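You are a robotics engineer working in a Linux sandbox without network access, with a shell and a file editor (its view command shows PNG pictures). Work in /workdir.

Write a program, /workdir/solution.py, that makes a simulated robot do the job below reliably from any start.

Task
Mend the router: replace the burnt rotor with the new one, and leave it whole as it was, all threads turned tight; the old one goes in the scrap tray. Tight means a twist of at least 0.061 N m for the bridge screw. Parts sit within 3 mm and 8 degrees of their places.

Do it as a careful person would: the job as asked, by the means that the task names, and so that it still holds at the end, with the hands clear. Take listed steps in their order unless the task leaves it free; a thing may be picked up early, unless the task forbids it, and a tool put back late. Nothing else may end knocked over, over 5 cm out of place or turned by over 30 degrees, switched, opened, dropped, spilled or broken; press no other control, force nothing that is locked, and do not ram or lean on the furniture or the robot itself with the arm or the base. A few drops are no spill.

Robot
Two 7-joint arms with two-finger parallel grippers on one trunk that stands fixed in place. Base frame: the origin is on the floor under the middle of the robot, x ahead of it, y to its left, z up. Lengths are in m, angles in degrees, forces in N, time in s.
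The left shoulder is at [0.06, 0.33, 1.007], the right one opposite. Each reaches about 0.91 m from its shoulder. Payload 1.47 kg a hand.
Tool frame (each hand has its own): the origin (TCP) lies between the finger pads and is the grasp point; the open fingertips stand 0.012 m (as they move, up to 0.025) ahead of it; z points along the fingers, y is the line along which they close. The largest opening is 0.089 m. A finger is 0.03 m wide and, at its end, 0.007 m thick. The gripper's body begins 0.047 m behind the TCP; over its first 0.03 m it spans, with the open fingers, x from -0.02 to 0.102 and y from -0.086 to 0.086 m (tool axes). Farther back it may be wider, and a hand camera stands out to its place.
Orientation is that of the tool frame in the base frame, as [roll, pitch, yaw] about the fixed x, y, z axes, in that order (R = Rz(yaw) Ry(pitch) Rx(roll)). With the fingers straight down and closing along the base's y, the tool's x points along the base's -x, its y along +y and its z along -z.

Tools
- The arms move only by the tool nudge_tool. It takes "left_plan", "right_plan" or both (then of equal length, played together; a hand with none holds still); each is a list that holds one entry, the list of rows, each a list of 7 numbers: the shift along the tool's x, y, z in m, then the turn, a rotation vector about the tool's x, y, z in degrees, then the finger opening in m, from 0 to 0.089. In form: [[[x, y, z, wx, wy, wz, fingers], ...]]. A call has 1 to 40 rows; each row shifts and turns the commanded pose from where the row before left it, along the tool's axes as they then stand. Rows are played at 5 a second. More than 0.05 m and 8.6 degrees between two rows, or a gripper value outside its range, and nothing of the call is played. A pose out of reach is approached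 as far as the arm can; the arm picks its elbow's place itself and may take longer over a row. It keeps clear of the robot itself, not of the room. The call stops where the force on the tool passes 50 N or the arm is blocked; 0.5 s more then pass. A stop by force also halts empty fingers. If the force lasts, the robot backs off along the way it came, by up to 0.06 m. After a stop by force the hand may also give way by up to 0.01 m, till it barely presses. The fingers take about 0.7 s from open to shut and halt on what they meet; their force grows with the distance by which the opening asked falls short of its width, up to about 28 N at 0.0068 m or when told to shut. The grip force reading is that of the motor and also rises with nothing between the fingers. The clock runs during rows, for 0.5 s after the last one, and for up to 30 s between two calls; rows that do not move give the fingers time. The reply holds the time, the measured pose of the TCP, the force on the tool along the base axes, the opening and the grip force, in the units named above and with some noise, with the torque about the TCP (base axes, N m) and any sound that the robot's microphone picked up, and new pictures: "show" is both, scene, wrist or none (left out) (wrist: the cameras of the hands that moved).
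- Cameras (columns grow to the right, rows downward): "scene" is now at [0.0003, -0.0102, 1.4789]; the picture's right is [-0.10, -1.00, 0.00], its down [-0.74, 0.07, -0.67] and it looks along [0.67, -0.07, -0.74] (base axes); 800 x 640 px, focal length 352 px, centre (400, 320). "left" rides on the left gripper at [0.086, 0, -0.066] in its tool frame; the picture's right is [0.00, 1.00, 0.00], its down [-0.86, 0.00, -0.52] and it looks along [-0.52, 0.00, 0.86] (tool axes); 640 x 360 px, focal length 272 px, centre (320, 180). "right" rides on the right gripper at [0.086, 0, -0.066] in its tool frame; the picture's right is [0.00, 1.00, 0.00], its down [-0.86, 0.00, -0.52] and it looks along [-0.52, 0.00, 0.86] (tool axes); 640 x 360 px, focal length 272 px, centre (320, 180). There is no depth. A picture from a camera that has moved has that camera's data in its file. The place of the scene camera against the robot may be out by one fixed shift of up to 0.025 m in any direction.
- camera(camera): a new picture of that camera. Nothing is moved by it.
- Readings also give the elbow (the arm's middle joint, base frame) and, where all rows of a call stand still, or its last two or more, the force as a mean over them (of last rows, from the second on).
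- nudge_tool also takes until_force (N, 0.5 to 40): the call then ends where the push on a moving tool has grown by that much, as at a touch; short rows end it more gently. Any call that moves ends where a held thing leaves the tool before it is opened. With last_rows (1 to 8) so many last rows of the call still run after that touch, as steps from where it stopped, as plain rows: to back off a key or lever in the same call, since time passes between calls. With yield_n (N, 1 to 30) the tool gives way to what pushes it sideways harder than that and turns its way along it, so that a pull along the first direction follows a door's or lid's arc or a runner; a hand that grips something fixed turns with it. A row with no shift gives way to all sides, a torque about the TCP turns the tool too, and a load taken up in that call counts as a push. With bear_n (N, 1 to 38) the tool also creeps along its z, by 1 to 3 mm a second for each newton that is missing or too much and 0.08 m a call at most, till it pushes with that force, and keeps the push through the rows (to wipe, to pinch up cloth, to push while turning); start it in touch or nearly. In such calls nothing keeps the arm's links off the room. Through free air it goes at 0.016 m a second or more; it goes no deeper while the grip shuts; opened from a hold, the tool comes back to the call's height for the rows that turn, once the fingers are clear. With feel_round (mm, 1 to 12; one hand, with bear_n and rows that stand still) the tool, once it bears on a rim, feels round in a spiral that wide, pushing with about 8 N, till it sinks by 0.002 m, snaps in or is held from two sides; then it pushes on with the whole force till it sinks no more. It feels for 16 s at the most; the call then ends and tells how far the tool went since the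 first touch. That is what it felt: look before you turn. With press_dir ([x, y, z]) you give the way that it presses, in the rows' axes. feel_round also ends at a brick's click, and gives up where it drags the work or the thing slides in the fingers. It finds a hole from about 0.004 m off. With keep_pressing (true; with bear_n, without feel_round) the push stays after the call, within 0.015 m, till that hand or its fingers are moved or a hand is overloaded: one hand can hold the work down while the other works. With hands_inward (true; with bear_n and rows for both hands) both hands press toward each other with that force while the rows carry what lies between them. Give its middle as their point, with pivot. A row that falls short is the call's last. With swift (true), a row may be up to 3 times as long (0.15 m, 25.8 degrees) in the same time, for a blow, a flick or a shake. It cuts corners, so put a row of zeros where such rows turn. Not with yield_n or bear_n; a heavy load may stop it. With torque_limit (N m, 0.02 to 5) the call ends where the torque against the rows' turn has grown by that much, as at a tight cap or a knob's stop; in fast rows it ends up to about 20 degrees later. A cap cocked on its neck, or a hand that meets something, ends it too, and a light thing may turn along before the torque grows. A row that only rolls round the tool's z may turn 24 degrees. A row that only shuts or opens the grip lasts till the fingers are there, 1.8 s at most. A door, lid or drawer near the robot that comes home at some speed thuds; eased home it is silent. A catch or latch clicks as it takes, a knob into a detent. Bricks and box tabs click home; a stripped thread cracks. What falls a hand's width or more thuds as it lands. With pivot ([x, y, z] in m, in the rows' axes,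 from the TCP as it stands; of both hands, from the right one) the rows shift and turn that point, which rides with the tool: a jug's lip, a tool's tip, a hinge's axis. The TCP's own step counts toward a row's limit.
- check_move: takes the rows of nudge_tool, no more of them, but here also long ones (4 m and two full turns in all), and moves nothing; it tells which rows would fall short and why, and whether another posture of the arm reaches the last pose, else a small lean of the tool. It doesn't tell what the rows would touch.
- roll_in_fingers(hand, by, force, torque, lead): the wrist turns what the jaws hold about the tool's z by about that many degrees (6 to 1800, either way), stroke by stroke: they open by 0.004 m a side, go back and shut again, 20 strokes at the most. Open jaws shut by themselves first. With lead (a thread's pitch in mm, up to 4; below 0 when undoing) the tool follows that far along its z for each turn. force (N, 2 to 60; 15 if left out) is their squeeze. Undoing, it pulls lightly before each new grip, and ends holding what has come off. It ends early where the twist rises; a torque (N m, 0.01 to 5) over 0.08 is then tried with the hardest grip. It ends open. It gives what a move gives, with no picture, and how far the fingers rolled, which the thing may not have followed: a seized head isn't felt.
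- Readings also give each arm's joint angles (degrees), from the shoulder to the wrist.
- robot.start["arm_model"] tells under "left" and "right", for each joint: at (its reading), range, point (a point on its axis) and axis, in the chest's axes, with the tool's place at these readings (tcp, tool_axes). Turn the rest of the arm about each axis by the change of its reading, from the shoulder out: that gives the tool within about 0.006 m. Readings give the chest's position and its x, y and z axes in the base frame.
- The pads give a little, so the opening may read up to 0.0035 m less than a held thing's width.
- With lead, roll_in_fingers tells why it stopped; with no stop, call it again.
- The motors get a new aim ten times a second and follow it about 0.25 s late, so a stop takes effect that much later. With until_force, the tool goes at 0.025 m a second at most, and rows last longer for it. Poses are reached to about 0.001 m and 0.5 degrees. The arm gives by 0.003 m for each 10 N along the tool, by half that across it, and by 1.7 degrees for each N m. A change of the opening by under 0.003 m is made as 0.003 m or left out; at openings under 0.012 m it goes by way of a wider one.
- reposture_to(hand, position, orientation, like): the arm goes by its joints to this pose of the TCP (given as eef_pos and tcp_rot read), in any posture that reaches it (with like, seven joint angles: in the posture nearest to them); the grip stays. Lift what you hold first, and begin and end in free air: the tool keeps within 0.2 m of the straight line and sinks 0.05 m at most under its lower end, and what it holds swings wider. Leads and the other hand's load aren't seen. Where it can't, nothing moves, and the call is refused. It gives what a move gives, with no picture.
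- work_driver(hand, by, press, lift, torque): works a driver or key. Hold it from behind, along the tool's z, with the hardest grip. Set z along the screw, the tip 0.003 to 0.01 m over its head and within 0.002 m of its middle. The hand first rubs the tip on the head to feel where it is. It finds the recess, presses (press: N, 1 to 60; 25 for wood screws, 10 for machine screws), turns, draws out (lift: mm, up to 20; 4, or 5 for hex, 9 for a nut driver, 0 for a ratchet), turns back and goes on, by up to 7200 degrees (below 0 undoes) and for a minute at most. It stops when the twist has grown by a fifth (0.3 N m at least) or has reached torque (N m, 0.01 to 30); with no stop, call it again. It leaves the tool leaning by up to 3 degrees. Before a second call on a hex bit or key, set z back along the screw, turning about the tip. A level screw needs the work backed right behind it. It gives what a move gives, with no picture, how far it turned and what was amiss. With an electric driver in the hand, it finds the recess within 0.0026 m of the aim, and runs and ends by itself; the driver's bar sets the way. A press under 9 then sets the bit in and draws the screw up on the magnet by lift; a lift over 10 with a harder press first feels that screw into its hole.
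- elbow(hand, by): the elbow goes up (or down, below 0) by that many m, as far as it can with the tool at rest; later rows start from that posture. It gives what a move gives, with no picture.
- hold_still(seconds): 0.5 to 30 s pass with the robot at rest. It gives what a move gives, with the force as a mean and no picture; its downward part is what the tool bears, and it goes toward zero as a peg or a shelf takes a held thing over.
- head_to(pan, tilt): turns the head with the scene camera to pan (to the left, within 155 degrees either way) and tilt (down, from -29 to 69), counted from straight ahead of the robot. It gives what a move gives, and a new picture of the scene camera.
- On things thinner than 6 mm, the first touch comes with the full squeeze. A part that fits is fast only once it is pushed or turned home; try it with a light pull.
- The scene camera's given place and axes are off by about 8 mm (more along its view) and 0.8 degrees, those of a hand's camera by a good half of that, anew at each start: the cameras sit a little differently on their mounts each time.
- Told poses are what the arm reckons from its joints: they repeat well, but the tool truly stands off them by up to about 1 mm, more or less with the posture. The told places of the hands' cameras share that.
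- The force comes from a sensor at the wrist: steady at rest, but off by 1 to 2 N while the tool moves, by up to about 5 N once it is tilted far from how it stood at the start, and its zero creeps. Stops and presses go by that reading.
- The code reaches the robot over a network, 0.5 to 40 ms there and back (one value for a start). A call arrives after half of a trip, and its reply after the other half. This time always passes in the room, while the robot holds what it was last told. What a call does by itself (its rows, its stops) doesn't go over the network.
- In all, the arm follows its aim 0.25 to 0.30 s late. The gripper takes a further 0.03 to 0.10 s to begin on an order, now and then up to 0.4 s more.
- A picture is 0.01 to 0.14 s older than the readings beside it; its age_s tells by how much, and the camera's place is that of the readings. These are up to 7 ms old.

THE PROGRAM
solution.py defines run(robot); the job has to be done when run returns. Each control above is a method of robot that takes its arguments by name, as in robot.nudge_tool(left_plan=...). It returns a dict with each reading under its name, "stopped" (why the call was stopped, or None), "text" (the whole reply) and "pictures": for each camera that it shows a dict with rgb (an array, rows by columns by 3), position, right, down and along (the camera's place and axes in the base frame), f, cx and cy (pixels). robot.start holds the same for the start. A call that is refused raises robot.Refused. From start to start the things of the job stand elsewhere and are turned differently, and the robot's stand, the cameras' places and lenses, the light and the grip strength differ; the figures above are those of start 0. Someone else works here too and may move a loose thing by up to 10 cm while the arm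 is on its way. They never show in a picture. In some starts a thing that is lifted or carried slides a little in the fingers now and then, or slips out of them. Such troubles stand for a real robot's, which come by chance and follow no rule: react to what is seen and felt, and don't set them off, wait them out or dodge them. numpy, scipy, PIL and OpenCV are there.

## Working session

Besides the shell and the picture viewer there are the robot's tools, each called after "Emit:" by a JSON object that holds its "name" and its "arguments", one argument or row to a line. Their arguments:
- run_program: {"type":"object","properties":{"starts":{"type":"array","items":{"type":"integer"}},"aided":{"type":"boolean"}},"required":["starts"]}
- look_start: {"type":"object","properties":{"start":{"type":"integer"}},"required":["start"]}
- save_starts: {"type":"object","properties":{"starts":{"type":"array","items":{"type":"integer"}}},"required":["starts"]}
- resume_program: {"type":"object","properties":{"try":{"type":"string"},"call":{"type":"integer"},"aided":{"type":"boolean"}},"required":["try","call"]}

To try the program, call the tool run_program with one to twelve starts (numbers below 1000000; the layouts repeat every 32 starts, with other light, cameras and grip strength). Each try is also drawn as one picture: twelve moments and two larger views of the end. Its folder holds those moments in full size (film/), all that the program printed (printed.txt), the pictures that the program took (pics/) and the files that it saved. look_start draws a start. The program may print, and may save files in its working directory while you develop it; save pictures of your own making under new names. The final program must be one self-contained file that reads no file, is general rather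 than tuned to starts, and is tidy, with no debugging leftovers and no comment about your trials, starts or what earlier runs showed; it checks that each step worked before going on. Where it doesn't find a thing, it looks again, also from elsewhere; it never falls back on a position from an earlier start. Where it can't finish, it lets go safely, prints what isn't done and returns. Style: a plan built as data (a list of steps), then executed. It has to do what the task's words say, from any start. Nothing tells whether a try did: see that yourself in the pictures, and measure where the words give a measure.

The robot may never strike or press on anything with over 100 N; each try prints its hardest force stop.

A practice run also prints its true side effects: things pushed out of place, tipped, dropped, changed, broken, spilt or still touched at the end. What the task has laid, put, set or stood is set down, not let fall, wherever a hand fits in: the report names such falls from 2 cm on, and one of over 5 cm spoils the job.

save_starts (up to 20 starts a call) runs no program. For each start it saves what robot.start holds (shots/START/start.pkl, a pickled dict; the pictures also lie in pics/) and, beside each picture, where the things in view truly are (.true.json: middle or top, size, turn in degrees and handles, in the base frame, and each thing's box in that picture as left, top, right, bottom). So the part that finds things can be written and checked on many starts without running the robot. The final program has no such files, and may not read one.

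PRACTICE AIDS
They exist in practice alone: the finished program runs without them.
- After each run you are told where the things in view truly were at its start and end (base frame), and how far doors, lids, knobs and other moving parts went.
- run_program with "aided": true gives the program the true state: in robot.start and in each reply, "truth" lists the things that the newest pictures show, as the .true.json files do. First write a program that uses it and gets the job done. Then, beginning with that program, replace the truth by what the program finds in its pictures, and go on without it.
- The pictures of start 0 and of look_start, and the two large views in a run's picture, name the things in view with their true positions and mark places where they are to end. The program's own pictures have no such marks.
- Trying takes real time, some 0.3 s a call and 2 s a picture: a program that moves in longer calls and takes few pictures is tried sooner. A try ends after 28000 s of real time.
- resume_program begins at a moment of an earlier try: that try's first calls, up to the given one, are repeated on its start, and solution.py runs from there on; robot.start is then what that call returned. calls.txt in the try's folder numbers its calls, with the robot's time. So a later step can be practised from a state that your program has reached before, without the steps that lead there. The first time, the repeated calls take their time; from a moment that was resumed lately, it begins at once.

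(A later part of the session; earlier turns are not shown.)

```bash
cd /workdir && sed -n '331,800p' src/d_job.py
```

```text
        hand.move(hand.carry_pose(spot + 0.025 * UP, yaw))
        if not hand.feel(-0.035, 2.5, 1.5 * MM):
            raise Trouble(f'the {hand.load.name} did not meet the bench')
        self.release(hand, upright(self.on_bench(origin(hand.carried)), yaw_of(hand.carried)))

    def set_aside(self, thing):
        if not (self.rests(thing) and self.off_seat(thing)[0] > 0.06):
            self.put_down(self.take(thing))

    def put_in(self, thing):
        """Feels the way into the seat by light touches, pushing harder only where the part is guided."""
        if self.rests(thing) and np.less(self.off_seat(thing), (0.003, thing.home)).all():
            return
        hand, point = self.take(thing), origin(self.seats[thing])
        self.travel(hand, hand.goal)
        if thing in ROTORS:
            self.look_in_hand(hand)
        yaw = self.carrying_yaw(hand, point)
        self.travel(hand, hand.carry_pose(point, yaw))
        self.look_in_hand(hand)
        seat, search, height = upright(point, yaw), Search((1.0 * MM, 0.6 * MM), 0.6 * MM), thing.entry + 0.015
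        for _ in range(30):
            above = hand.carry_pose(apply(seat, search.next() + height * UP), yaw)
            hand.move(hand.rise_to(above), above, step=0.02)
            hand.feel(-height - 0.005, 2)
            if 0.003 < hand.offset(seat)[2] < thing.guided:
                hand.feel(-hand.offset(seat)[2] - 0.005, 7)
            if hand.offset(seat)[2] > thing.home:
                self.look_in_hand(hand)
            if hand.offset(seat)[2] < thing.home:
                return self.release(hand, self.seats[thing])
            search.missed(hand.offset(seat))
            height = hand.offset(seat)[2] + 0.003
        raise Trouble(f'the {thing.name} does not go in')

    def press_cap(self):
        hand = self.left
        goal = pose(origin(self.seats[CAP]) + (CAP.height + FINGER) * UP, hand.goal[3])
        self.travel(hand, goal)
        hand.fingers(SHUT)
        for force in (25, 38):
            hand.move(raised(goal, 0.02))
            pressed = hand.feel(-0.045, force)
            if 'snap' in hand.heard:
                break
        if hand.position[2] > goal[2] + 0.005 or not (pressed or 'snap' in hand.heard):
            raise Trouble('the cap does not go home')
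        hand.move(raised(goal, 0.04))

    # ------------------------------------------------------------ the scrap tray

    def in_tray(self):
        x, y, z = apply(inverse(self.places[TRAY]) @ self.places[OLD_ROTOR], OLD_ROTOR.height / 2 * UP)
        return abs(x) < 0.06 and abs(y) < 0.035 and z < 0.035 and toppled(self.places[OLD_ROTOR])

    def scrap(self):
        """Stands the burnt rotor's foot in the tray and lowers its head, letting it swivel between the pads."""
        self.rests(TRAY)
        if self.rests(OLD_ROTOR) and self.in_tray():
            return
        hand, flat = self.take(OLD_ROTOR), np.radians(80)
        self.travel(hand, hand.goal)
        self.look_in_hand(hand)
        pads = origin(pads_frame(OLD_ROTOR, hand.held))
        length = np.linalg.norm(origin(hand.held) - pads)

        def laying(way, lean, tilt, foot=0.055):
            """The pose in which the rotor slopes down to the tray's floor, with its foot so far along a way."""
            point = origin(self.places[TRAY]) + (foot - length * np.sin(tilt)) * heading(way)
            return pose_with(pads, point + (0.008 + length * np.cos(tilt)) * UP, nearest(way + 180, hand.middle_yaw), lean)

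        def first_pose(way, lean):
            tilt = np.clip(hand.upright_lean - lean, 28, 75)
            return laying(way, hand.upright_lean - tilt, np.radians(tilt))

        def merit(askew, end, lean):
            way = yaw_of(self.places[TRAY]) + end + askew
            first, last = first_pose(way, lean), laying(way, lean, flat)
            room = min(self.room(goal, 0.032, TRAY, OLD_ROTOR) for goal in (first, last))
            return hand.ease([raised(first, 0.04), last]) + min(room, 0.03) - 4e-4 * abs(askew) - 1e-4 * abs(lean + 28)

        askew, end, lean = max(product(range(-18, 19, 6), (0, 180), range(-56, 1, 14)), key=lambda way: merit(*way))
        way = yaw_of(self.places[TRAY]) + end + askew
        sides = (first_pose(way, lean) + np.r_[0.08 * heading(way + 90 * i), 0, 0] for i in BOTH)
        self.travel(hand, max(sides, key=hand.spare_reach))
        self.refind(TRAY, 0.13)
        self.travel(hand, first_pose(way, lean))
        hand.move(raised(first_pose(way, lean), 0.035))
        if not hand.feel(-0.05, 3, 1.5 * MM):
            raise Trouble('the burnt rotor did not meet the floor of the tray')
        point = apply(hand.tool, pads) - origin(self.places[TRAY])
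        tilt = min(np.arccos(min((point[2] - 0.005) / length, 1)), flat)
        foot, leans = point @ heading(way) + length * np.sin(tilt), np.linspace(hand.goal[4], lean, 36)
        rows = [hand.row(laying(way, between, angle, np.interp(angle, (0.85, flat), (foot, 0.055))))
                for between, angle in zip(leans, np.linspace(tilt, flat, 36))]
        if hand.play(rows, until_force=12):
            hand.resync()
        self.traces[OLD_ROTOR] = origin(self.places[TRAY])
        hand.let_go(0.008)
        hand.move(raised(hand.goal, 0.08), step=0.02, still=2)
        place = find(OLD_ROTOR, [hand.look(self.scenery(TRAY))], self.traces[OLD_ROTOR], 0.045, OLD_ROTOR.postures[-1])
        self.places[OLD_ROTOR] = self.locate(OLD_ROTOR) if place is None else place
        if not self.in_tray():
            raise Trouble('the burnt rotor does not lie in the tray')

    # ------------------------------------------------------------ the screws, by hand

    def screw_pose(self, side, turn=0, rise=0.5 * MM):
        """The fingers stand off to the outside, clear of the bridge's boss."""
        return pose_with((0.01 * side, 0, FINGER), self.screws[side] + rise * UP, yaw_of(self.router) + turn)

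    def reach_screw(self, side, opening):
        hand, above = self.left, self.screw_pose(side, 0, 0.018)
        if np.linalg.norm(hand.position - above[:3]) > 0.1:
            self.travel(hand, above)
        hand.move(hand.rise_to(above))
        hand.opening = opening
        hand.move(above, still=3)

    def straddle(self, side):
        """Sets the fingertips on the bridge's plate to both sides of a screw, and notes the plate's height."""
        hand = self.left
        self.reach_screw(side, 0.016)
        if not hand.feel(-0.024, 2, 0.7 * MM) or abs(hand.position[2] - self.screw_pose(side, 0, 0)[2]) > 0.0035:
            raise Trouble('the fingertips did not meet the bridge beside its screw')
        return hand.position[2] - FINGER

    def feel_screw(self, side):
        """Finds the plate with the fingertips, and the screw by where the shut fingers pull the hand."""
        hand = self.left
        self.screws[side] = apply(self.router, (side * SCREW_SPAN, 0, PLATE))
        self.screws[side][2] = self.straddle(side)
        hand.opening = SCREW_GAP
        normals, offsets = [], []
        for turn in (-30, 30, -30, 30):
            hand.move(self.screw_pose(side, turn))
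            if not 0.006 < hand.fingers(SHUT) < 0.0095:
                raise Trouble('the fingers did not get the screw')
            normals.append(hand.tool[:2, 1])
            offsets.append(normals[-1] @ apply(hand.tool, (0.01 * side, 0, FINGER))[:2])
            hand.fingers(SCREW_GAP)
        self.screws[side][:2] = np.linalg.lstsq(normals, offsets, rcond=None)[0]
        if len(self.screws) == 2:
            middle = (self.screws[1] + self.screws[-1]) / 2 - PLATE * UP
            yaw = (bearing(self.screws[1] - self.screws[-1]) + yaw_of(self.router)) / 2
            self.set_router(upright(middle, yaw), (OLD_ROTOR, RING, BRIDGE))

    def twirl(self, side, strokes, way):
        """Turns a screw between the fingertips, a sixth of a turn a stroke; going in, they press it down."""
        hand, rise = self.left, (0.5 if way > 0 else 1.3) * MM
        hand.move(self.screw_pose(side, -30 * way, rise))
        rows = []
        for _ in range(strokes):
            rows += [hand.row(hand.goal, SHUT)]
            rows += [hand.row(self.screw_pose(side, turn * way)) for turn in (-10, 10, 30, 30)]
            rows += [hand.row(hand.goal, SCREW_GAP)]
            rows += [hand.row(self.screw_pose(side, turn * way, rise)) for turn in (10, -10, -30, -30)]
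        hand.play(rows, swift=True)

    def thread_holds(self):
        hand, start = self.left, self.left.goal
        if hand.fingers(SHUT) < 0.006:
            raise Trouble('the screw is not between the fingers')
        holds = hand.feel(0.007, 8) or hand.position[2] < start[2] + 0.002
        hand.move(start, step=MM)
        hand.fingers(SCREW_GAP)
        return holds

    def head_gap(self, side):
        """How far a screw's head stands off the bridge, by a touch on its top."""
        self.reach_screw(side, SHUT)
        if not self.left.feel(-0.016, 2, 0.7 * MM):
            raise Trouble('the screw is not in its hole')
        return self.left.position[2] - self.screw_pose(side, 0, HEAD)[2]

    def undo_screw(self, side):
        hand = self.left
        if hand.position[2] > self.screw_pose(side)[2] + 0.003:
            self.straddle(side)
            hand.fingers(SCREW_GAP)
        for strokes in (40, 8, 8):
            self.twirl(side, strokes, 1)
            if not self.thread_holds():
                return
        raise Trouble('the screw does not come out')

    def run_screw_in(self, side):
        for _ in range(3):
            gap = self.head_gap(side)
            if gap < 0.0004:
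                return
            self.straddle(side)
            self.left.fingers(SCREW_GAP)
            self.twirl(side, min(round(6 * gap / PITCH) + 3, 44), -1)
        raise Trouble('the screw does not go in')

    # ------------------------------------------------------------ the screws, with the driver

    def head(self, side):
        """The frame on top of a screw's head, with the yaw of the hand that holds the driver."""
        return upright(self.screws[side] + HEAD * UP, yaw_of(self.seats[DRIVER]))

    def peck(self, head, spot):
        """Presses the driver's tip on a spot of a screw's head; returns where it rests, and the force before."""
        hand = self.right
        above = hand.carry_pose(apply(head, spot), yaw_of(head) + SWING)
        hand.move(hand.rise_to(above), above, step=0.01, still=3)
        unloaded = hand.read('mean force')
        if not hand.feel(-spot[2] - 0.008, 2, 0.7 * MM):
            raise Trouble('the driver did not meet the screw')
        hand.move(raised(hand.goal, -1.5 * MM))
        return hand.offset(head), unloaded

    def twist(self):
        """The twist on the driver. Taken about the line from its tip to the wrist's sensor, it is free of side loads."""
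        hand = self.right
        tip, sensor = origin(hand.carried), apply(hand.tool, -SENSOR * UP)
        torque = hand.read('torque') + np.cross(hand.position - tip, hand.read('force'))
        return torque @ (sensor - tip) / (sensor - tip)[2]

    def stroke(self, head, unloaded):
        """Turns the driver in the socket's mouth, where it drops in and takes the screw along; tells if that is tight."""
        hand, spot = self.right, origin(self.right.carried)
        for turn in range(SWING - 6, -SWING - 1, -6):
            push = hand.read('force') - unloaded
            spot = np.r_[spot[:2] + 0.25 * MM * push[:2], origin(hand.carried)[2] - 1.8 * MM]
            hand.move(hand.carry_pose(spot, yaw_of(head) + turn), still=5)
            tight = self.twist() > TIGHT
            if tight:
                break
        hand.move(hand.carry_pose(spot + 1.8 * MM * UP, yaw_of(head) + turn + 6))
        return tight

    def tighten(self, side):
        """Pecks at the screw's head till the tip sinks into the socket's mouth, and turns it there."""
        hand, head = self.take(DRIVER), self.head(side)
        search = Search((1.1 * MM, 1.1 * MM), 0.75 * MM)
        self.travel(hand, hand.carry_pose(origin(head), yaw_of(head) + SWING))
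        low, high = sorted((self.peck(head, (0, 0.002 * i, 0.02))[0] for i in BOTH), key=lambda tip: tip[2])
        if SUNK < high[2] - low[2] < 0.0033:
            head = head @ frame(low * LEVEL)
        tops = [high[2]]
        for _ in range(30):
            top = max(tops[-3:])
            tip, unloaded = self.peck(head, search.next() + (top + 0.003) * UP)
            if tip[2] > top - SUNK:
                tops.append(tip[2])
            elif self.stroke(head, unloaded):
                self.screws[-side] += apply(head, tip * LEVEL) - origin(self.head(side))
                return hand.move(raised(hand.goal, 0.015), step=0.003)
            elif -0.0035 < hand.offset(head)[2] - top < -0.002:
                continue
            search.missed(tip)
        raise Trouble('the screw does not get tight')

    # ------------------------------------------------------------ troubles

    def back_off(self):
        """Notes a load that has gone, opens fingers that carry nothing, and lifts the hands clear."""
        for hand in (self.left, self.right):
            if np.allclose(hand.goal, hand.rest):
                continue
            load, hand.load = hand.load, None
            if load and hand.fingers(SHUT) > 0.003:
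                hand.load = load
            elif load:
                self.traces[load] = origin(hand.carried)
            elif hand.opening == SHUT:
                hand.let_go(0.008)
            if hand.spare_reach(raised(hand.goal, 0.04)) > 0:
                hand.feel(0.04, 10, 4 * MM)

    def give_up(self):
        """Puts down what the hands hold and takes them away."""
        for hand in (self.left, self.right):
            if hand.load:
                self.put_down(hand)
        self.withdraw()


PLAN = [
    ('find the router and the things round it', Job.survey),
    ('set the cap aside', Job.set_aside, CAP),
    ('find the first screw', Job.feel_screw, 1),
    ('undo the first screw', Job.undo_screw, 1),
    ('find the second screw', Job.feel_screw, -1),
    ('undo the second screw', Job.undo_screw, -1),
    ('set the bridge aside', Job.set_aside, BRIDGE),
    ('set the brush ring aside', Job.set_aside, RING),
    ('lay the burnt rotor in the scrap tray', Job.scrap),
    ('put the new rotor in', Job.put_in, NEW_ROTOR),
    ('put the brush ring on', Job.put_in, RING),
    ('put the bridge on', Job.put_in, BRIDGE),
    ('run the first screw in', Job.run_screw_in, 1),
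    ('run the second screw in', Job.run_screw_in, -1),
    ('tighten the first screw', Job.tighten, 1),
    ('tighten the second screw', Job.tighten, -1),
    ('put the driver back', Job.put_in, DRIVER),
    ('put the cap on', Job.put_in, CAP),
    ('press the cap home', Job.press_cap),
    ('take the hands away', Job.withdraw),
]


def attempt(job, step, *arguments):
    """Tries a step till it works; returns None then, or else the last trouble."""
    for _ in range(TRIES):
        try:
            step(job, *arguments)
            return None
        except Trouble as error:
            trouble = error
        with suppress(Trouble):
            job.back_off()
    return trouble


def run(robot):
    job = Job(robot)
    for number, (name, *step) in enumerate(PLAN):
        trouble = attempt(job, *step)
        if trouble:
            attempt(job, Job.give_up)
            print(f'Could not {name}: {trouble}.')
            print('Not done:', '; '.join(entry[0] for entry in PLAN[number:]))
            return
    print('The router is mended.')
```

```bash
cd /workdir && cat harness.py build.py lg.py x7.py; ls
```

```text
# ======================================================================= development harness
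import sys, pickle as _pk, base64 as _b64, traceback as _tb, time as _time
np.set_printoptions(precision=4, suppress=True, linewidth=200)
class _D: calls=0; pics=0; step=0; truth={}; t=0; log=None; job=None
def _log(*a):
    print(*a, file=_D.log); _D.log.flush()
def _six(F): return '[%s | %s]' % (' '.join('%.2f'%v for v in F[:3,3]*1e3), ' '.join('%.2f'%v for v in Rotation.from_matrix(F[:3,:3]).as_rotvec(degrees=True)))
def _truth(reply):
    seen={}
    for t in reply.get('truth') or []:
        if 'centre' not in t: continue
        seen.setdefault(t['name'],[]).append((*t['centre'],t['yaw'],t['tilt']))
    for n,v in seen.items():
        if _D.truth.get(n)!=v and n!='leaflet': _log('        T',n,v)
        _D.truth[n]=v
class _Robot:
    def __init__(s, robot): s._r=robot; s.start=robot.start; s.Refused=robot.Refused
    def __getattr__(s, name):
        f=getattr(s._r,name)
        def call(**kw):
            r=_D.reply=f(**kw); _D.calls+=1; _D.t=r.get('time_s',_D.t)
            side='left' if 'left_plan' in kw or kw.get('camera')=='left' or kw.get('hand')=='left' else 'right'
            if name=='nudge_tool':
                h=getattr(_D.job,side); g=lambda k:np.array(r[f'{side}_{k}']); rows=kw[side+'_plan'][0]
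                who=[f.name for f in _tb.extract_stack()[:-1] if f.name not in('run','play','call','_dev_run','<module>','wrapped')][-2:]
                tool=frame(g('eef_pos'), Rotation.from_euler('xyz', g('tcp_rot'), True).as_rotvec(True))
                _log('%4d %6.1f %-24s %s n%-2d'%(_D.calls,_D.t,'.'.join(who),side[0],len(rows)),g('eef_pos'),'y%.0f l%.0f'%tuple(h.goal[3:]),'e',np.round((g('eef_pos')-h.goal[:3])*1e3,1),
                     'F',g('force'),'T',g('torque'),'g',g('opening'),r.get('heard',''),(r['stopped'] or '')[14:70])
            _truth(r); return r
        return call
_look=Hand.look
def _dev_look(self,*a,**k):
    p=_look(self,*a,**k); _D.pics+=1; name='p%02d_%03d.pkl'%(_D.step,_D.pics); p.name=name
    _pk.dump(dict(_D.reply['pictures'][self.side],tool=self.tool,mount=self.mount.copy(),screens=p.screens,truth=_D.reply.get('truth'),opening=self.read('opening'),held=self.held if self.load else None,load=self.load and self.load.name,close=self.close_mount.copy()),open(name,'wb'))
    _log('     picture',name); return p
Hand.look=_dev_look
_find=find
def find(thing,pictures,*a,**k):
    t0=_time.process_time(); r=_find(thing,pictures,*a,**k)
    _log('     find',thing.name,None if r is None else (_six(r),'support %.2f'%_support(thing.shape,r,pictures,2)),'%.1fs'%(_time.process_time()-t0)); return r
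_lih=Job.look_in_hand
def _dev_lih(self,hand):
    before=hand.held.copy(); _D.fit=None; _lih(self,hand); g=frame(hand.load.grip*UP)
    if _D.fit is not None: _log('     HELD',hand.load.name,'change',_six(inverse(hand.tool@before@g)@_D.fit@g),'' if np.allclose(before,hand.held) else 'TAKEN')
_fit=fit
def fit(*a,**k):
    _D.fit=_fit(*a,**k); return _D.fit
_support=support
def support(*a,**k):
    r=_support(*a,**k); who=sys._getframe(1).f_code.co_name
    if who in('release','locate','look_in_hand'): _log('     support',who,'%.2f'%r,_six(a[1]) if who=='locate' else '')
    return r
_gap=Job.head_gap
def _dev_gap(self,side):
    r=_gap(self,side); _log('     GAP %.2f'%(r*1e3)); return r
Job.head_gap=_dev_gap
_lift=Job.lift
_D.lifts={}
def _dev_lift(self,hand,height):
    name=hand.load.name; n=_D.lifts[name]=_D.lifts.get(name,0)+1
    _log('     GRASP',name,_six(hand.held),'mount',_six(inverse(hand.mount)@hand.close_mount))
    h=_DROPS.get('%s:%d'%(name.split()[0],n))
    if h:
        _lift(self,hand,h*MM); _log('     INJECTED DROP'); print('injected',name)
        hand.play([hand.row(hand.goal,min(hand.read('opening')+0.016,WIDE)) for _ in range(4)]+[hand.row(hand.goal,SHUT) for _ in range(6)])
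    else: _lift(self,hand,height)
Job.lift=_dev_lift
Job.look_in_hand=_dev_lih
_missed=Search.missed
def _dev_missed(self,spot): _log('     MISSED',np.round(spot*1e3,2)); _missed(self,spot)
Search.missed=_dev_missed
_twist=Job.twist
def _dev_twist(self):
    r=_twist(self); _log('     TWIST %.3f'%r); return r
Job.twist=_dev_twist
_THINGS={t.name:t for t in globals().values() if isinstance(t,Thing)}
class _P(_pk.Pickler):
    def persistent_id(s,o):
        if isinstance(o,Thing): return 'T'+o.name
        if isinstance(o,_Robot): return 'R'
        if isinstance(o,dict) and 'left_eef_pos' in o: return 'S'
def _save(job,name):
    def flat(o): return {k:v for k,v in o.__dict__.items()}
    st={k:v for k,v in job.__dict__.items() if k not in('left','right','overview')}
    st['_hands']={s:flat(getattr(job,s)) for s in('left','right')}
    st['_over']=[(cv2.imencode('.jpg',p.rgb,[1,92])[1].tobytes(),p.told,p.focal,p.middle,p.screens) for p in job.overview]
    st['_calls']=_D.calls
    _P(open(name,'wb')).dump(st)
def _restore(job,robot,blob):
    import io
    class U(_pk.Unpickler):
        def persistent_load(s,i): return robot if i=='R' else robot.start if i=='S' else _THINGS[i[1:]]
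    st=U(io.BytesIO(_b64.b64decode(blob))).load()
    for s,d in st.pop('_hands').items(): getattr(job,s).__dict__.update(d)
    job.overview[:]=[Picture(dict(rgb=cv2.imdecode(np.frombuffer(b,np.uint8),1),position=T[:3,3],right=T[:3,0],down=T[:3,1],along=T[:3,2],f=f,cx=m[0]+.5,cy=m[1]+.5),job.left.mount,sc) for b,T,f,m,sc in st.pop('_over')]
    _D.calls=st.pop('_calls'); job.__dict__.update(st)
def _wrap(number,name,step):
    def wrapped(job,*a):
        _D.step=number
        if not hasattr(_D,'done%d'%number): _save(job,'s%02d.pk'%number); setattr(_D,'done%d'%number,1)
        _log('=== %d %s (call %d, t %.0f)'%(number,name,_D.calls,_D.t))
        try: return step(job,*a)
        except Exception as e:
            _log('!!!',repr(e) if isinstance(e,Trouble) else _tb.format_exc()); print('! %d t%.0f'%(number,_D.t),str(e)[:70]); raise
    return wrapped
_run=run
_init=Job.__init__
def _dev_init(self,robot):
    _D.job=self; _init(self,robot)
    if _RESUME: _restore(self,robot,_RESUME)
Job.__init__=_dev_init
def run(robot):
    _D.log=open('log.txt','w'); _truth(robot.start)
    PLAN[:]=[(name,_wrap(i,name,step),*a) for i,(name,step,*a) in enumerate(PLAN)][_FIRST:_LAST]
    try: _run(_Robot(robot))
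    except Exception: print('CRASH',_tb.format_exc()[-400:])
    print('end: t',_D.t,'calls',_D.calls,'pictures',_D.pics)
"""build.py final | build.py [last=N] [resume=RUN:STEP] [extra=file]"""
import sys,glob,base64,re
src=''.join(open(f).read() for f in sorted(glob.glob('/workdir/src/*.py')))
o=dict(a.split('=') for a in sys.argv[1:] if '=' in a)
if 'final' not in sys.argv:
    first,blob=0,None
    if 'resume' in o:
        run,step=o['resume'].split(':'); first=int(o.get('first',step)); d=sorted(glob.glob(f'/workdir/runs/{run}*'))[0]
        blob=base64.b64encode(open(f'{d}/s{int(step):02d}.pk','rb').read())
        print(d,[l for l in open(d+'/log.txt') if l.startswith(f'=== {step} ')][0])
    if 'extra' in o: src+='\n\n'+open(o['extra']).read()
    src+=open('/workdir/harness.py').read()+f'_FIRST,_LAST,_RESUME={first},{o.get("last")},{blob!r}\n'+'_DROPS=%r\n'%{k.rsplit(':',1)[0]:float(k.rsplit(':',1)[1]) for k in o.get('drop','').split(',') if k}
open('/workdir/solution.py','w').write(src)
compile(src,'solution.py','exec')
import sys,re,glob
d=sorted(glob.glob(f'/workdir/runs/{sys.argv[1]}*'))[0] if not sys.argv[1].startswith('runs') else sys.argv[1]
steps=[int(x) for x in sys.argv[2].split(',')] if len(sys.argv)>2 and sys.argv[2]!='all' else None
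lim=int(sys.argv[3]) if len(sys.argv)>3 else 10**6
cur=None;n=0
for l in open(d+'/log.txt'):
    if l.startswith('==='): cur=int(l.split()[1]); n=0
    if steps is None or cur in steps:
        if l.startswith(('  File','    ~','    try','    raise','Traceback','!!! Trace','    self.','    hand.','    return')) or '^^' in l or not l.strip(): continue
        l=re.sub(r' +',' ',l.rstrip()).replace('[ ','[').replace(' ]',']')
        l=re.sub(r'\[(-?0\.\d+) (-?0\.\d*) (-?[01]\.\d*)\] y',lambda m:'%.1f %.1f %.1f y'%tuple(1e3*float(x) for x in m.groups()),l)
        l=re.sub(r'\(left hand\): |\(right hand\): ','',l); l=re.sub(r'the force on the tool changed.*','TOUCH',l)
        if '-T' not in sys.argv: l=re.sub(r' T \[[^\]]*\] g',' g',l)
        n+=1
        if n<=lim: print(l[:190])
from dv2 import *
ims=[]
for f in sys.argv[1:]:
    f=glob.glob('runs/'+f+'*')[0]
    p=load(f); im=p.rgb[...,::-1].copy(); cv2.putText(im,f[5:],(3,12),0,0.5,(0,255,255),1); ims.append(im)
sheet(ims,2 if len(ims)<5 else 3)
build.py
cal.py
core.py
d1.py
d2.py
dv.py
dv2.py
dv3.py
harness.py
lay.py
lg.py
lib.py
m12L.npy
m14L.npy
m17L.npy
m2L.npy
m7L.npy
m8R.npy
m9L.npy
mk.sh
mont.py
old
ov.py
pics
pm.py
runs
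shots
sl.py
solution.py
src
start0
t.py
tw.py
v
vis.py
x1.py
x12L.npy
x14L.npy
x17L.npy
x2.py
x2L.npy
x3.py
x4.py
x5.py
x6.py
x7.py
x7L.npy
x8R.npy
x9L.npy
```

```bash
cd /workdir && cat dv2.py; ls runs | tail -8; python lg.py 038_start48 14 70
```

```text
import pickle,glob,sys,time
exec(open('/workdir/src/a_base.py').read()+open('/workdir/src/b_vision.py').read())
np.set_printoptions(precision=3, suppress=True, linewidth=170)
def fingers(opening):
    return [box(17, 14, -60, 27, 0, i*(opening/MM/2+13)) for i in BOTH]
def load(f,mount=None):
    d=pickle.load(open(f,'rb'))
    if 'tool' not in d:
        d['tool']=frame(d['tcp']); d['tool'][:3,:3]=Rotation.from_euler('xyz',d['rot'],degrees=True).as_matrix()
    p=Picture(d,(d['mount'].copy() if 'mount' in d else np.eye(4)) if mount is None else mount,d.get('screens') or [(fingers(d['opening']),d['tool'])]); p.d=d; p.name=f; return p
def draw(p,items,sc=3,half=(110,110),centre=None,gamma=0.8):
    c=p.project(apply(items[0][1],[[0,0,np.mean([s[5]+s[6] for s in items[0][0]])*0.5e-3]]))[0] if centre is None else np.array(centre)
    M=np.array([[sc,0,-(c[0]-half[0])*sc],[0,sc,-(c[1]-half[1])*sc]],float)
    im=cv2.warpAffine(p.rgb[...,::-1],M,(int(2*half[0]*sc),int(2*half[1]*sc)),flags=cv2.INTER_CUBIC); im=(255*(im/255.)**gamma).astype(np.uint8)
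    for shape,place in items:
        for u in p.contour(shape,place)[1]*sc+M[:,2]: cv2.circle(im,(int(round(u[0])),int(round(u[1]))),0 if sc<3 else 1,(255,0,255),-1)
    cv2.putText(im,p.name.replace('runs/',''),(3,12),0,0.4,(0,255,255),1)
    return im
def sheet(ims,cols,out='v/a.jpg'):
    h=max(i.shape[0] for i in ims); w=max(i.shape[1] for i in ims)
    M=np.zeros((h*((len(ims)+cols-1)//cols),w*cols,3),np.uint8)
    for k,im in enumerate(ims): M[k//cols*h:k//cols*h+im.shape[0],k%cols*w:k%cols*w+im.shape[1]]=im
    cv2.imwrite(out,M,[cv2.IMWRITE_JPEG_QUALITY,92])
def truth(ps,name):
    for p in ps if isinstance(ps,list) else [ps]:
        for t in p.d['truth'] or []:
            if t['name']==name: return np.array(t.get('centre',t.get('top')))
def sixdof(F): return np.r_[F[:3,3]*1e3,Rotation.from_matrix(F[:3,:3]).as_rotvec(degrees=True)]
def tilt_of(M): return np.degrees(np.arccos(np.clip(M[2,2],-1,1)))
036_start52
036_start54
036_start55
037_start36
038_start36
038_start45
038_start48
038_start50
=== 14 tighten the first screw (call 247, t 855)
 248 861.6 withdraw.move l n29 299.8 380.2 1079.6 y0 l0 e [-0.2 0.2 -0.4] F [-0.1 -0.1 -0.1] g 0.0
 249 869.0 travel.move r n34 729.9 -166.5 949.5 y-147 l-20 e [-0.4 -0.1 -0.5] F [0.1 0.1 0.7] g 0.0449
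 250 870.4 take.move r n4 730.3 -166.8 898.8 y-147 l-20 e [-0. -0.4 -0.1] F [-0.2 0.2 0.5] g 0.0449
 251 874.6 grasp.feel r n18 730.6 -166.9 845.0 y-147 l-20 e [0.3 -0.5 -0.4] F [-0.1 0.2 0.6] g 0.0449
 252 876.4 grasp.fingers r n4 730.6 -167.0 845.3 y-147 l-20 e [0.3 -0.6 -0.1] F [-0.1 0. 0.6] g 0.024
 GRASP driver [-28.63 0.00 86.89 | 0.00 160.00 0.00] mount [0.00 0.00 0.00 | 0.00 0.00 0.00]
 253 879.6 lift.feel r n13 730.1 -167.2 895.7 y-147 l-20 e [-0.2 -0.8 0.3] F [-0.1 0.1 0.] g 0.024
 T hex screwdriver [(0.732, -0.166, 0.859, -81.0, 0)]
 254 881.0 travel.move r n17 721.3 -142.7 1002.1 y-99 l-20 e [77. -207.7 0.6] F [-0.1 0. 0.3] g 0.0 thud, thud 5 the held thing left the tool; the comma
 T hex screwdriver [(0.76, -0.027, 0.757, 26.0, 85)]
!!! Trouble('stopped in row 5 the held thing left the tool; the commanded pose is now the measured one')
 255 882.3 back_off.fingers r n4 721.3 -142.5 1002.0 y-143 l-20 e [0. 0.2 -0.1] F [-0.2 0. 0.5] g 0.0
 T hex screwdriver [(0.818, 0.06, 0.752, -136.0, 91)]
 256 884.9 back_off.feel r n10 721.0 -142.6 1042.2 y-143 l-20 e [-0.3 0.1 0.1] F [0. 0. 0.5] g 0.0
=== 14 tighten the first screw (call 256, t 885)
 257 892.1 withdraw.move r n33 299.7 -460.2 1080.7 y0 l0 e [-0.3 -0.2 0.7] F [-0.3 0. 0.2] g 0.0
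 258 897.3 look_round.move l n23 638.8 -150.3 951.1 y10 l25 e [-0.9 -0.4 -3.] F [0. 0.3 0.3] g 0.0
 picture p14_036.pkl
 260 901.3 look_round.move l n17 613.6 -62.9 951.4 y100 l0 e [-1. 0.1 -2.7] F [-0.1 -0.2 -0.2] g 0.0
 picture p14_037.pkl
 262 904.8 look_round.move l n14 613.8 -63.1 951.4 y190 l0 e [-0.8 -0.1 -2.7] F [0. 0.2 0.1] g 0.0
 picture p14_038.pkl
 264 908.8 look_round.move l n17 689.8 -58.6 950.7 y280 l20 e [-0.7 -0.2 -3.4] F [-0.1 -0.1 -0.1] g 0.0
 picture p14_039.pkl
 find driver None 1.2s
 find driver ('[776.60 99.17 751.15 | 84.30 37.23 37.23]', 'support 0.40') 3.9s
 support locate 0.40 [776.60 99.17 751.15 | 84.30 37.23 37.23]
 support locate 0.01 [732.62 -164.94 783.86 | -0.00 -0.00 -147.46]
 support locate 0.43 [777.49 99.96 750.21 | 82.80 34.18 35.67]
 support locate -0.02 [732.50 -168.32 783.42 | -5.22 -4.87 -147.33]
 266 923.0 withdraw.move l n40 379.1 290.3 1059.0 y0 l0 e [79.1 -89.7 -21.] F [-0.1 0. -0.3] g 0.0
 267 925.8 withdraw.move l n11 299.9 380.1 1080.3 y0 l0 e [-0.1 0.1 0.3] F [0. -0.1 -0.1] g 0.0
 268 934.4 travel.move r n40 642.4 -65.5 929.7 y-222 l20 e [-16.7 -20. 7.7] F [-0.6 -0.3 0.1] g 0.0451
 269 935.7 travel.move r n4 658.6 -45.7 922.4 y-222 l20 e [-0.5 -0.2 0.4] F [-0.3 -0.3 -0.2] g 0.0451
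 270 937.3 take.move r n8 665.7 -43.3 918.3 y-222 l20 e [-175. -84. 95.] F [-0.5 -0.3 -0.2] g 0.0451
 271 938.4 take.move r n8 665.3 -43.3 917.5 y-222 l20 e [-175.4 -84. 94.2] F [-0.9 -0.3 0.8] g 0.0451
!!! Trouble('the right hand fell short of its goal')
=== 14 tighten the first screw (call 271, t 938)
 272 939.8 travel.move r n4 660.2 -45.6 921.6 y-222 l20 e [1.1 -0.1 -0.4] F [-0.5 -0.2 0.] g 0.0451
 273 940.6 take.move r n8 664.3 -44.0 917.2 y-222 l20 e [-176.4 -84.7 93.9] F [-0.2 -0.3 -1.1] g 0.0451
 274 941.5 take.move r n8 664.4 -43.7 917.9 y-222 l20 e [-176.3 -84.4 94.6] F [-0.3 -0.1 -0.1] g 0.0451
!!! Trouble('the right hand fell short of its goal')
=== 14 tighten the first screw (call 274, t 942)
 275 942.9 travel.move r n4 659.4 -45.3 922.0 y-222 l20 e [0.3 0.2 0.] F [-0.4 -0.2 -0.2] g 0.0451
 276 943.9 take.move r n8 664.1 -42.9 919.8 y-222 l20 e [-176.6 -83.6 96.5] F [-0.2 -0.3 0.] g 0.0451
 277 944.7 take.move r n8 665.1 -43.4 918.5 y-222 l20 e [-175.6 -84.1 95.2] F [-0.6 -0.2 0.] g 0.0451
!!! Trouble('the right hand fell short of its goal')
=== 14 tighten the first screw (call 277, t 945)
 278 946.0 travel.move r n4 658.6 -45.3 921.5 y-222 l20 e [-0.5 0.2 -0.5] F [-0.7 0.1 0.] g 0.0451
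 279 946.9 take.move r n8 663.8 -43.6 918.9 y-222 l20 e [-176.9 -84.3 95.6] F [-0.3 -0.5 -0.2] g 0.0451
 280 947.8 take.move r n8 663.7 -43.5 918.2 y-222 l20 e [-177. -84.2 94.9] F [-0.4 -0.2 -0.2] g 0.0451
!!! Trouble('the right hand fell short of its goal')
=== 14 tighten the first screw (call 280, t 948)
 281 949.2 travel.move r n4 659.8 -45.7 922.1 y-222 l20 e [0.7 -0.2 0.1] F [-0.4 0.1 -0.3] g 0.0451
 282 950.1 take.move r n8 664.5 -44.4 918.8 y-222 l20 e [-176.2 -85.1 95.5] F [-0.2 -0.4 -0.6] g 0.0451
 283 950.9 take.move r n8 663.9 -43.5 918.2 y-222 l20 e [-176.8 -84.2 94.9] F [-0.3 -0.1 0.] g 0.0451
!!! Trouble('the right hand fell short of its goal')
=== 14 tighten the first screw (call 283, t 951)
 284 952.3 travel.move r n4 659.6 -45.7 922.1 y-222 l20 e [0.5 -0.2 0.1] F [-0.3 -0.2 -0.2] g 0.0451
 285 953.1 take.move r n8 663.6 -42.8 919.2 y-222 l20 e [-177.1 -83.5 95.9] F [-0.3 -0.1 -0.3] g 0.0451
 286 953.9 take.move r n8 663.8 -43.2 918.2 y-222 l20 e [-176.9 -83.9 94.9] F [-0.4 0.1 -0.1] g 0.0451
!!! Trouble('the right hand fell short of its goal')
=== 14 tighten the first screw (call 286, t 954)
 287 955.3 travel.move r n4 659.4 -45.4 922.3 y-222 l20 e [0.3 0.1 0.3] F [-0.3 -0.1 0.1] g 0.0451
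 288 956.1 take.move r n8 663.8 -42.7 919.1 y-222 l20 e [-176.9 -83.4 95.8] F [-0.6 -0.1 -0.4] g 0.0451
 289 956.8 take.move r n8 664.1 -42.6 918.3 y-222 l20 e [-176.6 -83.3 95.] F [-0.6 0. -0.1] g 0.0451
!!! Trouble('the right hand fell short of its goal')
 290 965.4 withdraw.move r n40 323.9 -429.2 1073.4 y0 l0 e [23.9 30.8 -6.6] F [-0.1 -0.3 0.3] g 0.0451
 291 967.0 withdraw.move r n4 299.1 -458.5 1080.9 y0 l0 e [-0.9 1.5 0.9] F [-0.3 0. 0.3] g 0.0451
```

```bash
cd /workdir && for d in runs/*; do if [ -f $d/log.txt ]; then grep -H "left the tool" $d/log.txt | grep -v '!!!' | cut -c1-230 | sed 's/  */ /g'; fi; done | head -50; ls runs | wc -l
```

```text
runs/024_start21/log.txt: 226 532.1 travel.move l n11 [0.4929 0.1567 0.9498] y99 l-0 e [-55.6 114.1 0.5] F [0.6 0. 0.4] T [-0.01 0.08 0. ] g 0.0 thud 6 (left hand): the held thing left the tool; the comman
runs/024_start21/log.txt: raise (Dropped if 'left the tool' in stop else Trouble)(stop)
runs/024_start21/log.txt:<run_path>.Dropped: stopped in row 6 (left hand): the held thing left the tool; the commanded pose is now the measured one
runs/026_start8/log.txt: 205 523.1 travel.move l n11 [0.4737 0.2512 0.9465] y99 l-0 e [-74.9 158.3 -1.1] F [-0.3 0.1 0.4] T [ 0.01 -0.05 -0.02] g 0.0 5 (left hand): the held thing left the tool; the comman
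runs/026_start8/log.txt: raise (Dropped if 'left the tool' in stop else Trouble)(stop)
runs/026_start8/log.txt:<run_path>.Dropped: stopped in row 5 (left hand): the held thing left the tool; the commanded pose is now the measured one
runs/036_start37/log.txt: 233 760.0 run_screw_in.twirl l n40 [ 0.5494 -0.0392 0.8886] y129 l0 e [-8.6 -2.6 2.7] F [ 0. -0.7 1.4] T [0.08 0. 0. ] g 0.0 25 (left hand): the held thing left the tool; the comma
runs/036_start37/log.txt: raise (Dropped if 'left the tool' in stop else Trouble)(stop)
runs/036_start37/log.txt:<run_path>.Dropped: stopped in row 25 (left hand): the held thing left the tool; the commanded pose is now the measured one
runs/036_start45/log.txt: 125 390.7 take_out.move l n13 [ 0.6499 -0.0059 0.9138] y99 l0 e [ 0.4 -0.1 -26.1] F [-0.8 0.3 0.4] T [-0.05 -0.13 0.02] g 0.0 8 (left hand): the held thing left the tool; the comman
runs/036_start45/log.txt: raise (Dropped if 'left the tool' in stop else Trouble)(stop)
runs/036_start45/log.txt:<run_path>.Dropped: stopped in row 8 (left hand): the held thing left the tool; the commanded pose is now the measured one
runs/036_start48/log.txt: raise (Dropped if 'left the tool' in stop else Trouble)(stop)
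runs/036_start54/log.txt: 110 369.6 take_out.move l n5 [ 0.5486 -0.0564 0.8907] y99 l0 e [ 0. -0.1 0.8] F [-0.2 -0.5 -0.2] T [ 0.07 -0.02 0.01] g 0.0259 5 (left hand): the held thing left the tool; the comman
runs/036_start54/log.txt: raise (Dropped if 'left the tool' in stop else Trouble)(stop)
runs/036_start54/log.txt:<run_path>.Dropped: stopped in row 5 (left hand): the held thing left the tool; the commanded pose is now the measured one
runs/038_start36/log.txt: 31 70.5 feel_screw.move l n5 [0.6972 0.1765 0.8851] y69 l0 e [-1.3 0.2 0. ] F [-0.3 -0.1 -0.1] T [ 0. -0.03 0. ] g 0.0128 4 (left hand): the held thing left the tool; the comman
runs/038_start36/log.txt: 36 83.8 feel_screw.move l n5 [0.6961 0.1764 0.8849] y69 l0 e [-2.4 0.1 -0.3] F [-0.2 0.3 -0.2] T [-0.06 -0.03 -0.01] g 0.0133 3 (left hand): the held thing left the tool; the comman
runs/038_start45/log.txt: 61 210.7 feel_screw.move l n5 [ 0.6525 -0.0386 0.8852] y69 l0 e [2.6 0.1 0.1] F [-0.3 0.2 0.9] T [ 0.07 -0.05 -0.01] g 0.0132 3 (left hand): the held thing left the tool; the comman
runs/038_start45/log.txt: 115 383.2 travel.move l n8 [ 0.6039 -0.0072 0.9522] y99 l-0 e [102.4 2.8 2.2] F [-0.8 0.1 0.8] T [-0.02 -0.13 0. ] g 0.0 4 (left hand): the held thing left the tool; the comman
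runs/038_start45/log.txt: 260 789.9 run_screw_in.fingers l n4 [ 0.6551 -0.0371 0.8851] y99 l0 e [0.4 1.3 0.5] F [-0.1 0. 1.3] T [-0.01 -0.14 -0.01] g 0.0132 3 (left hand): the held thing left the tool; the comman
runs/038_start48/log.txt: 225 727.4 run_screw_in.fingers l n4 [0.6532 0.0128 0.8843] y99 l0 e [-0.6 0.4 0.3] F [0. 0.1 0.3] T [-0.03 0.01 0.02] g 0.0132 3 (left hand): the held thing left the tool; the comman
runs/038_start48/log.txt: 254 881.0 travel.move r n17 [ 0.7213 -0.1427 1.0021] y-99 l-20 e [ 77. -207.7 0.6] F [-0.1 0. 0.3] T [-0.04 -0.02 -0.01] g 0.0 thud, thud 5 (right hand): the held thing left the to
73
```

```bash
cd /workdir && ls runs/038_start48 | head -80 | tr '\n' ' '; cat runs/038_start48/printed.txt; grep -l "thud" runs/*/log.txt runs/*/printed.txt runs/*/calls.txt 2>/dev/null | head -40
```

```text
calls.txt film film.png log.txt p00_001.pkl p00_002.pkl p00_003.pkl p00_004.pkl p00_005.pkl p00_006.pkl p01_007.pkl p01_008.pkl p01_009.pkl p06_010.pkl p06_011.pkl p06_012.pkl p07_013.pkl p07_014.pkl p07_015.pkl p08_016.pkl p08_017.pkl p08_018.pkl p08_019.pkl p09_020.pkl p09_021.pkl p09_022.pkl p09_023.pkl p09_024.pkl p09_025.pkl p10_026.pkl p10_027.pkl p10_028.pkl p10_029.pkl p10_030.pkl p11_031.pkl p11_032.pkl p11_033.pkl p11_034.pkl p11_035.pkl p14_036.pkl p14_037.pkl p14_038.pkl p14_039.pkl pics printed.txt s00.pk s01.pk s02.pk s03.pk s04.pk s05.pk s06.pk s07.pk s08.pk s09.pk s10.pk s11.pk s12.pk s13.pk s14.pk solution.py ! 13 t727 stopped in row 3 (left hand): the held thing left the tool; the comman
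! 14 t881 stopped in row 5 (right hand): the held thing left the tool; the comma
! 14 t938 the right hand fell short of its goal
! 14 t942 the right hand fell short of its goal
! 14 t945 the right hand fell short of its goal
! 14 t948 the right hand fell short of its goal
! 14 t951 the right hand fell short of its goal
! 14 t954 the right hand fell short of its goal
! 14 t957 the right hand fell short of its goal
Could not tighten the first screw: the right hand fell short of its goal.
Not done: tighten the first screw; tighten the second screw; put the driver back; put the cap on; press the cap home; take the hands away
end: t 967.0 calls 291 pictures 39
runs/024_start21/log.txt
runs/038_start48/log.txt
```

```bash
cd /workdir && grep -n -B12 "left the tool" runs/036_start48/log.txt | cut -c1-200 | sed 's/  */ /g' | head -50; cat runs/036_start48/printed.txt; python lg.py 038_start45 7 40
```

```text
178- 125 393.1 take_out.move l n13 [0.6475 0.0457 0.8675] y99 l0 e [ -0.9 0.5 -71.7] F [ 1.4 -0.6 -7.3] T [ 0.04 0.02 -0.01] g 0.0228 4 (left hand): the force on the tool passed its l
179-!!! Traceback (most recent call last):
180- File "solution.py", line 1086, in wrapped
181- try: return step(job,*a)
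182- ~~~~^^^^^^^^
183- File "solution.py", line 669, in take_out
184- hand.move(raised(hand.goal, thing.entry - 0.004), step=0.006)
185- ~~~~~~~~~^^^^^^^^^^^^^^^^^^^^^^^^^^^^^^^^^^^^^^^^^^^^^^^^^^^^
186- File "solution.py", line 485, in move
187- self.play(rows + [self.row(self.goal) for _ in range(still)])
188- ~~~~~~~~~^^^^^^^^^^^^^^^^^^^^^^^^^^^^^^^^^^^^^^^^^^^^^^^^^^^^
189- File "solution.py", line 479, in play
190: raise (Dropped if 'left the tool' in stop else Trouble)(stop)
!!! step 11 draw the burnt rotor out t 393.1 Trouble('stopped in row 4 (left hand): the force on the tool passed its limit at 50 N (the readings are from after the stop); the commanded pose is no
Could not draw the burnt rotor out: stopped in row 4 (left hand): the force on the tool passed its limit at 50 N (the readings are from after the stop); the commanded pose is now the measured one.
end: t 393.1 calls 125 pictures 15
=== 7 set the brush ring aside (call 140, t 441)
 141 443.5 travel.move l n10 649.3 -5.4 950.1 y99 l0 e [-0.2 0.4 0.1] F [-0.9 0.1 0.7] g 0.0765
 142 444.8 take.move l n4 649.4 -6.1 890.2 y99 l0 e [-0.1 -0.3 -0.1] F [-0.8 0.1 0.4] g 0.0765
 143 447.9 grasp.feel l n13 649.1 -6.0 853.9 y99 l0 e [-0.4 -0.2 -0.2] F [-0.9 0.1 0.4] g 0.0765
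 144 449.7 grasp.fingers l n4 649.1 -5.9 853.9 y99 l0 e [-0.4 -0.1 -0.2] F [-0.8 0.1 0.6] g 0.0561
 picture p07_018.pkl
 GRASP brush ring [0.05 0.00 30.25 | -0.00 -179.90 -0.00] mount [0.07 1.94 0.54 | 0.00 0.00 0.00]
 146 452.9 lift.feel l n13 649.5 -5.2 904.2 y99 l0 e [0. 0.6 0.] F [-0.8 0.1 -0.1] g 0.0561
 T brush ring [(0.648, -0.005, 0.885, -81.0, 0)]
 147 455.9 travel.move l n11 525.6 209.9 950.1 y99 l0 e [0.1 -0.3 0.1] F [-1. 0.1 0.1] g 0.0561
 T brush ring [(0.525, 0.21, 0.931, -81.0, 0)]
 picture p07_019.pkl
 support look_in_hand 0.45
 support look_in_hand 0.43
 HELD brush ring change [0.00 -0.00 -0.29 | 0.00 0.85 -0.00]
 149 457.6 put_down.move l n5 524.9 210.4 794.8 y99 l0 e [-0.6 0.2 -0.1] F [-0.7 0.2 -0.2] g 0.0561
 T brush ring [(0.524, 0.211, 0.776, -81.0, 0)]
 150 462.0 put_down.feel l n24 525.7 210.2 770.3 y99 l0 e [0.2 0. 10.4] F [-0.9 0.3 0.4] g 0.0561 20 TOUCH
 T brush ring [(0.525, 0.21, 0.751, -81.0, 0)]
 151 463.6 let_go.fingers l n4 525.7 210.1 770.3 y99 l0 e [0.2 -0.1 0.] F [-0.9 0.2 0.3] g 0.0741
 152 465.1 release.move l n5 525.8 210.2 819.8 y99 l0 e [0.3 0. -0.5] F [-0.8 0.2 0.2] g 0.0741
 picture p07_020.pkl
 support release 0.66
```

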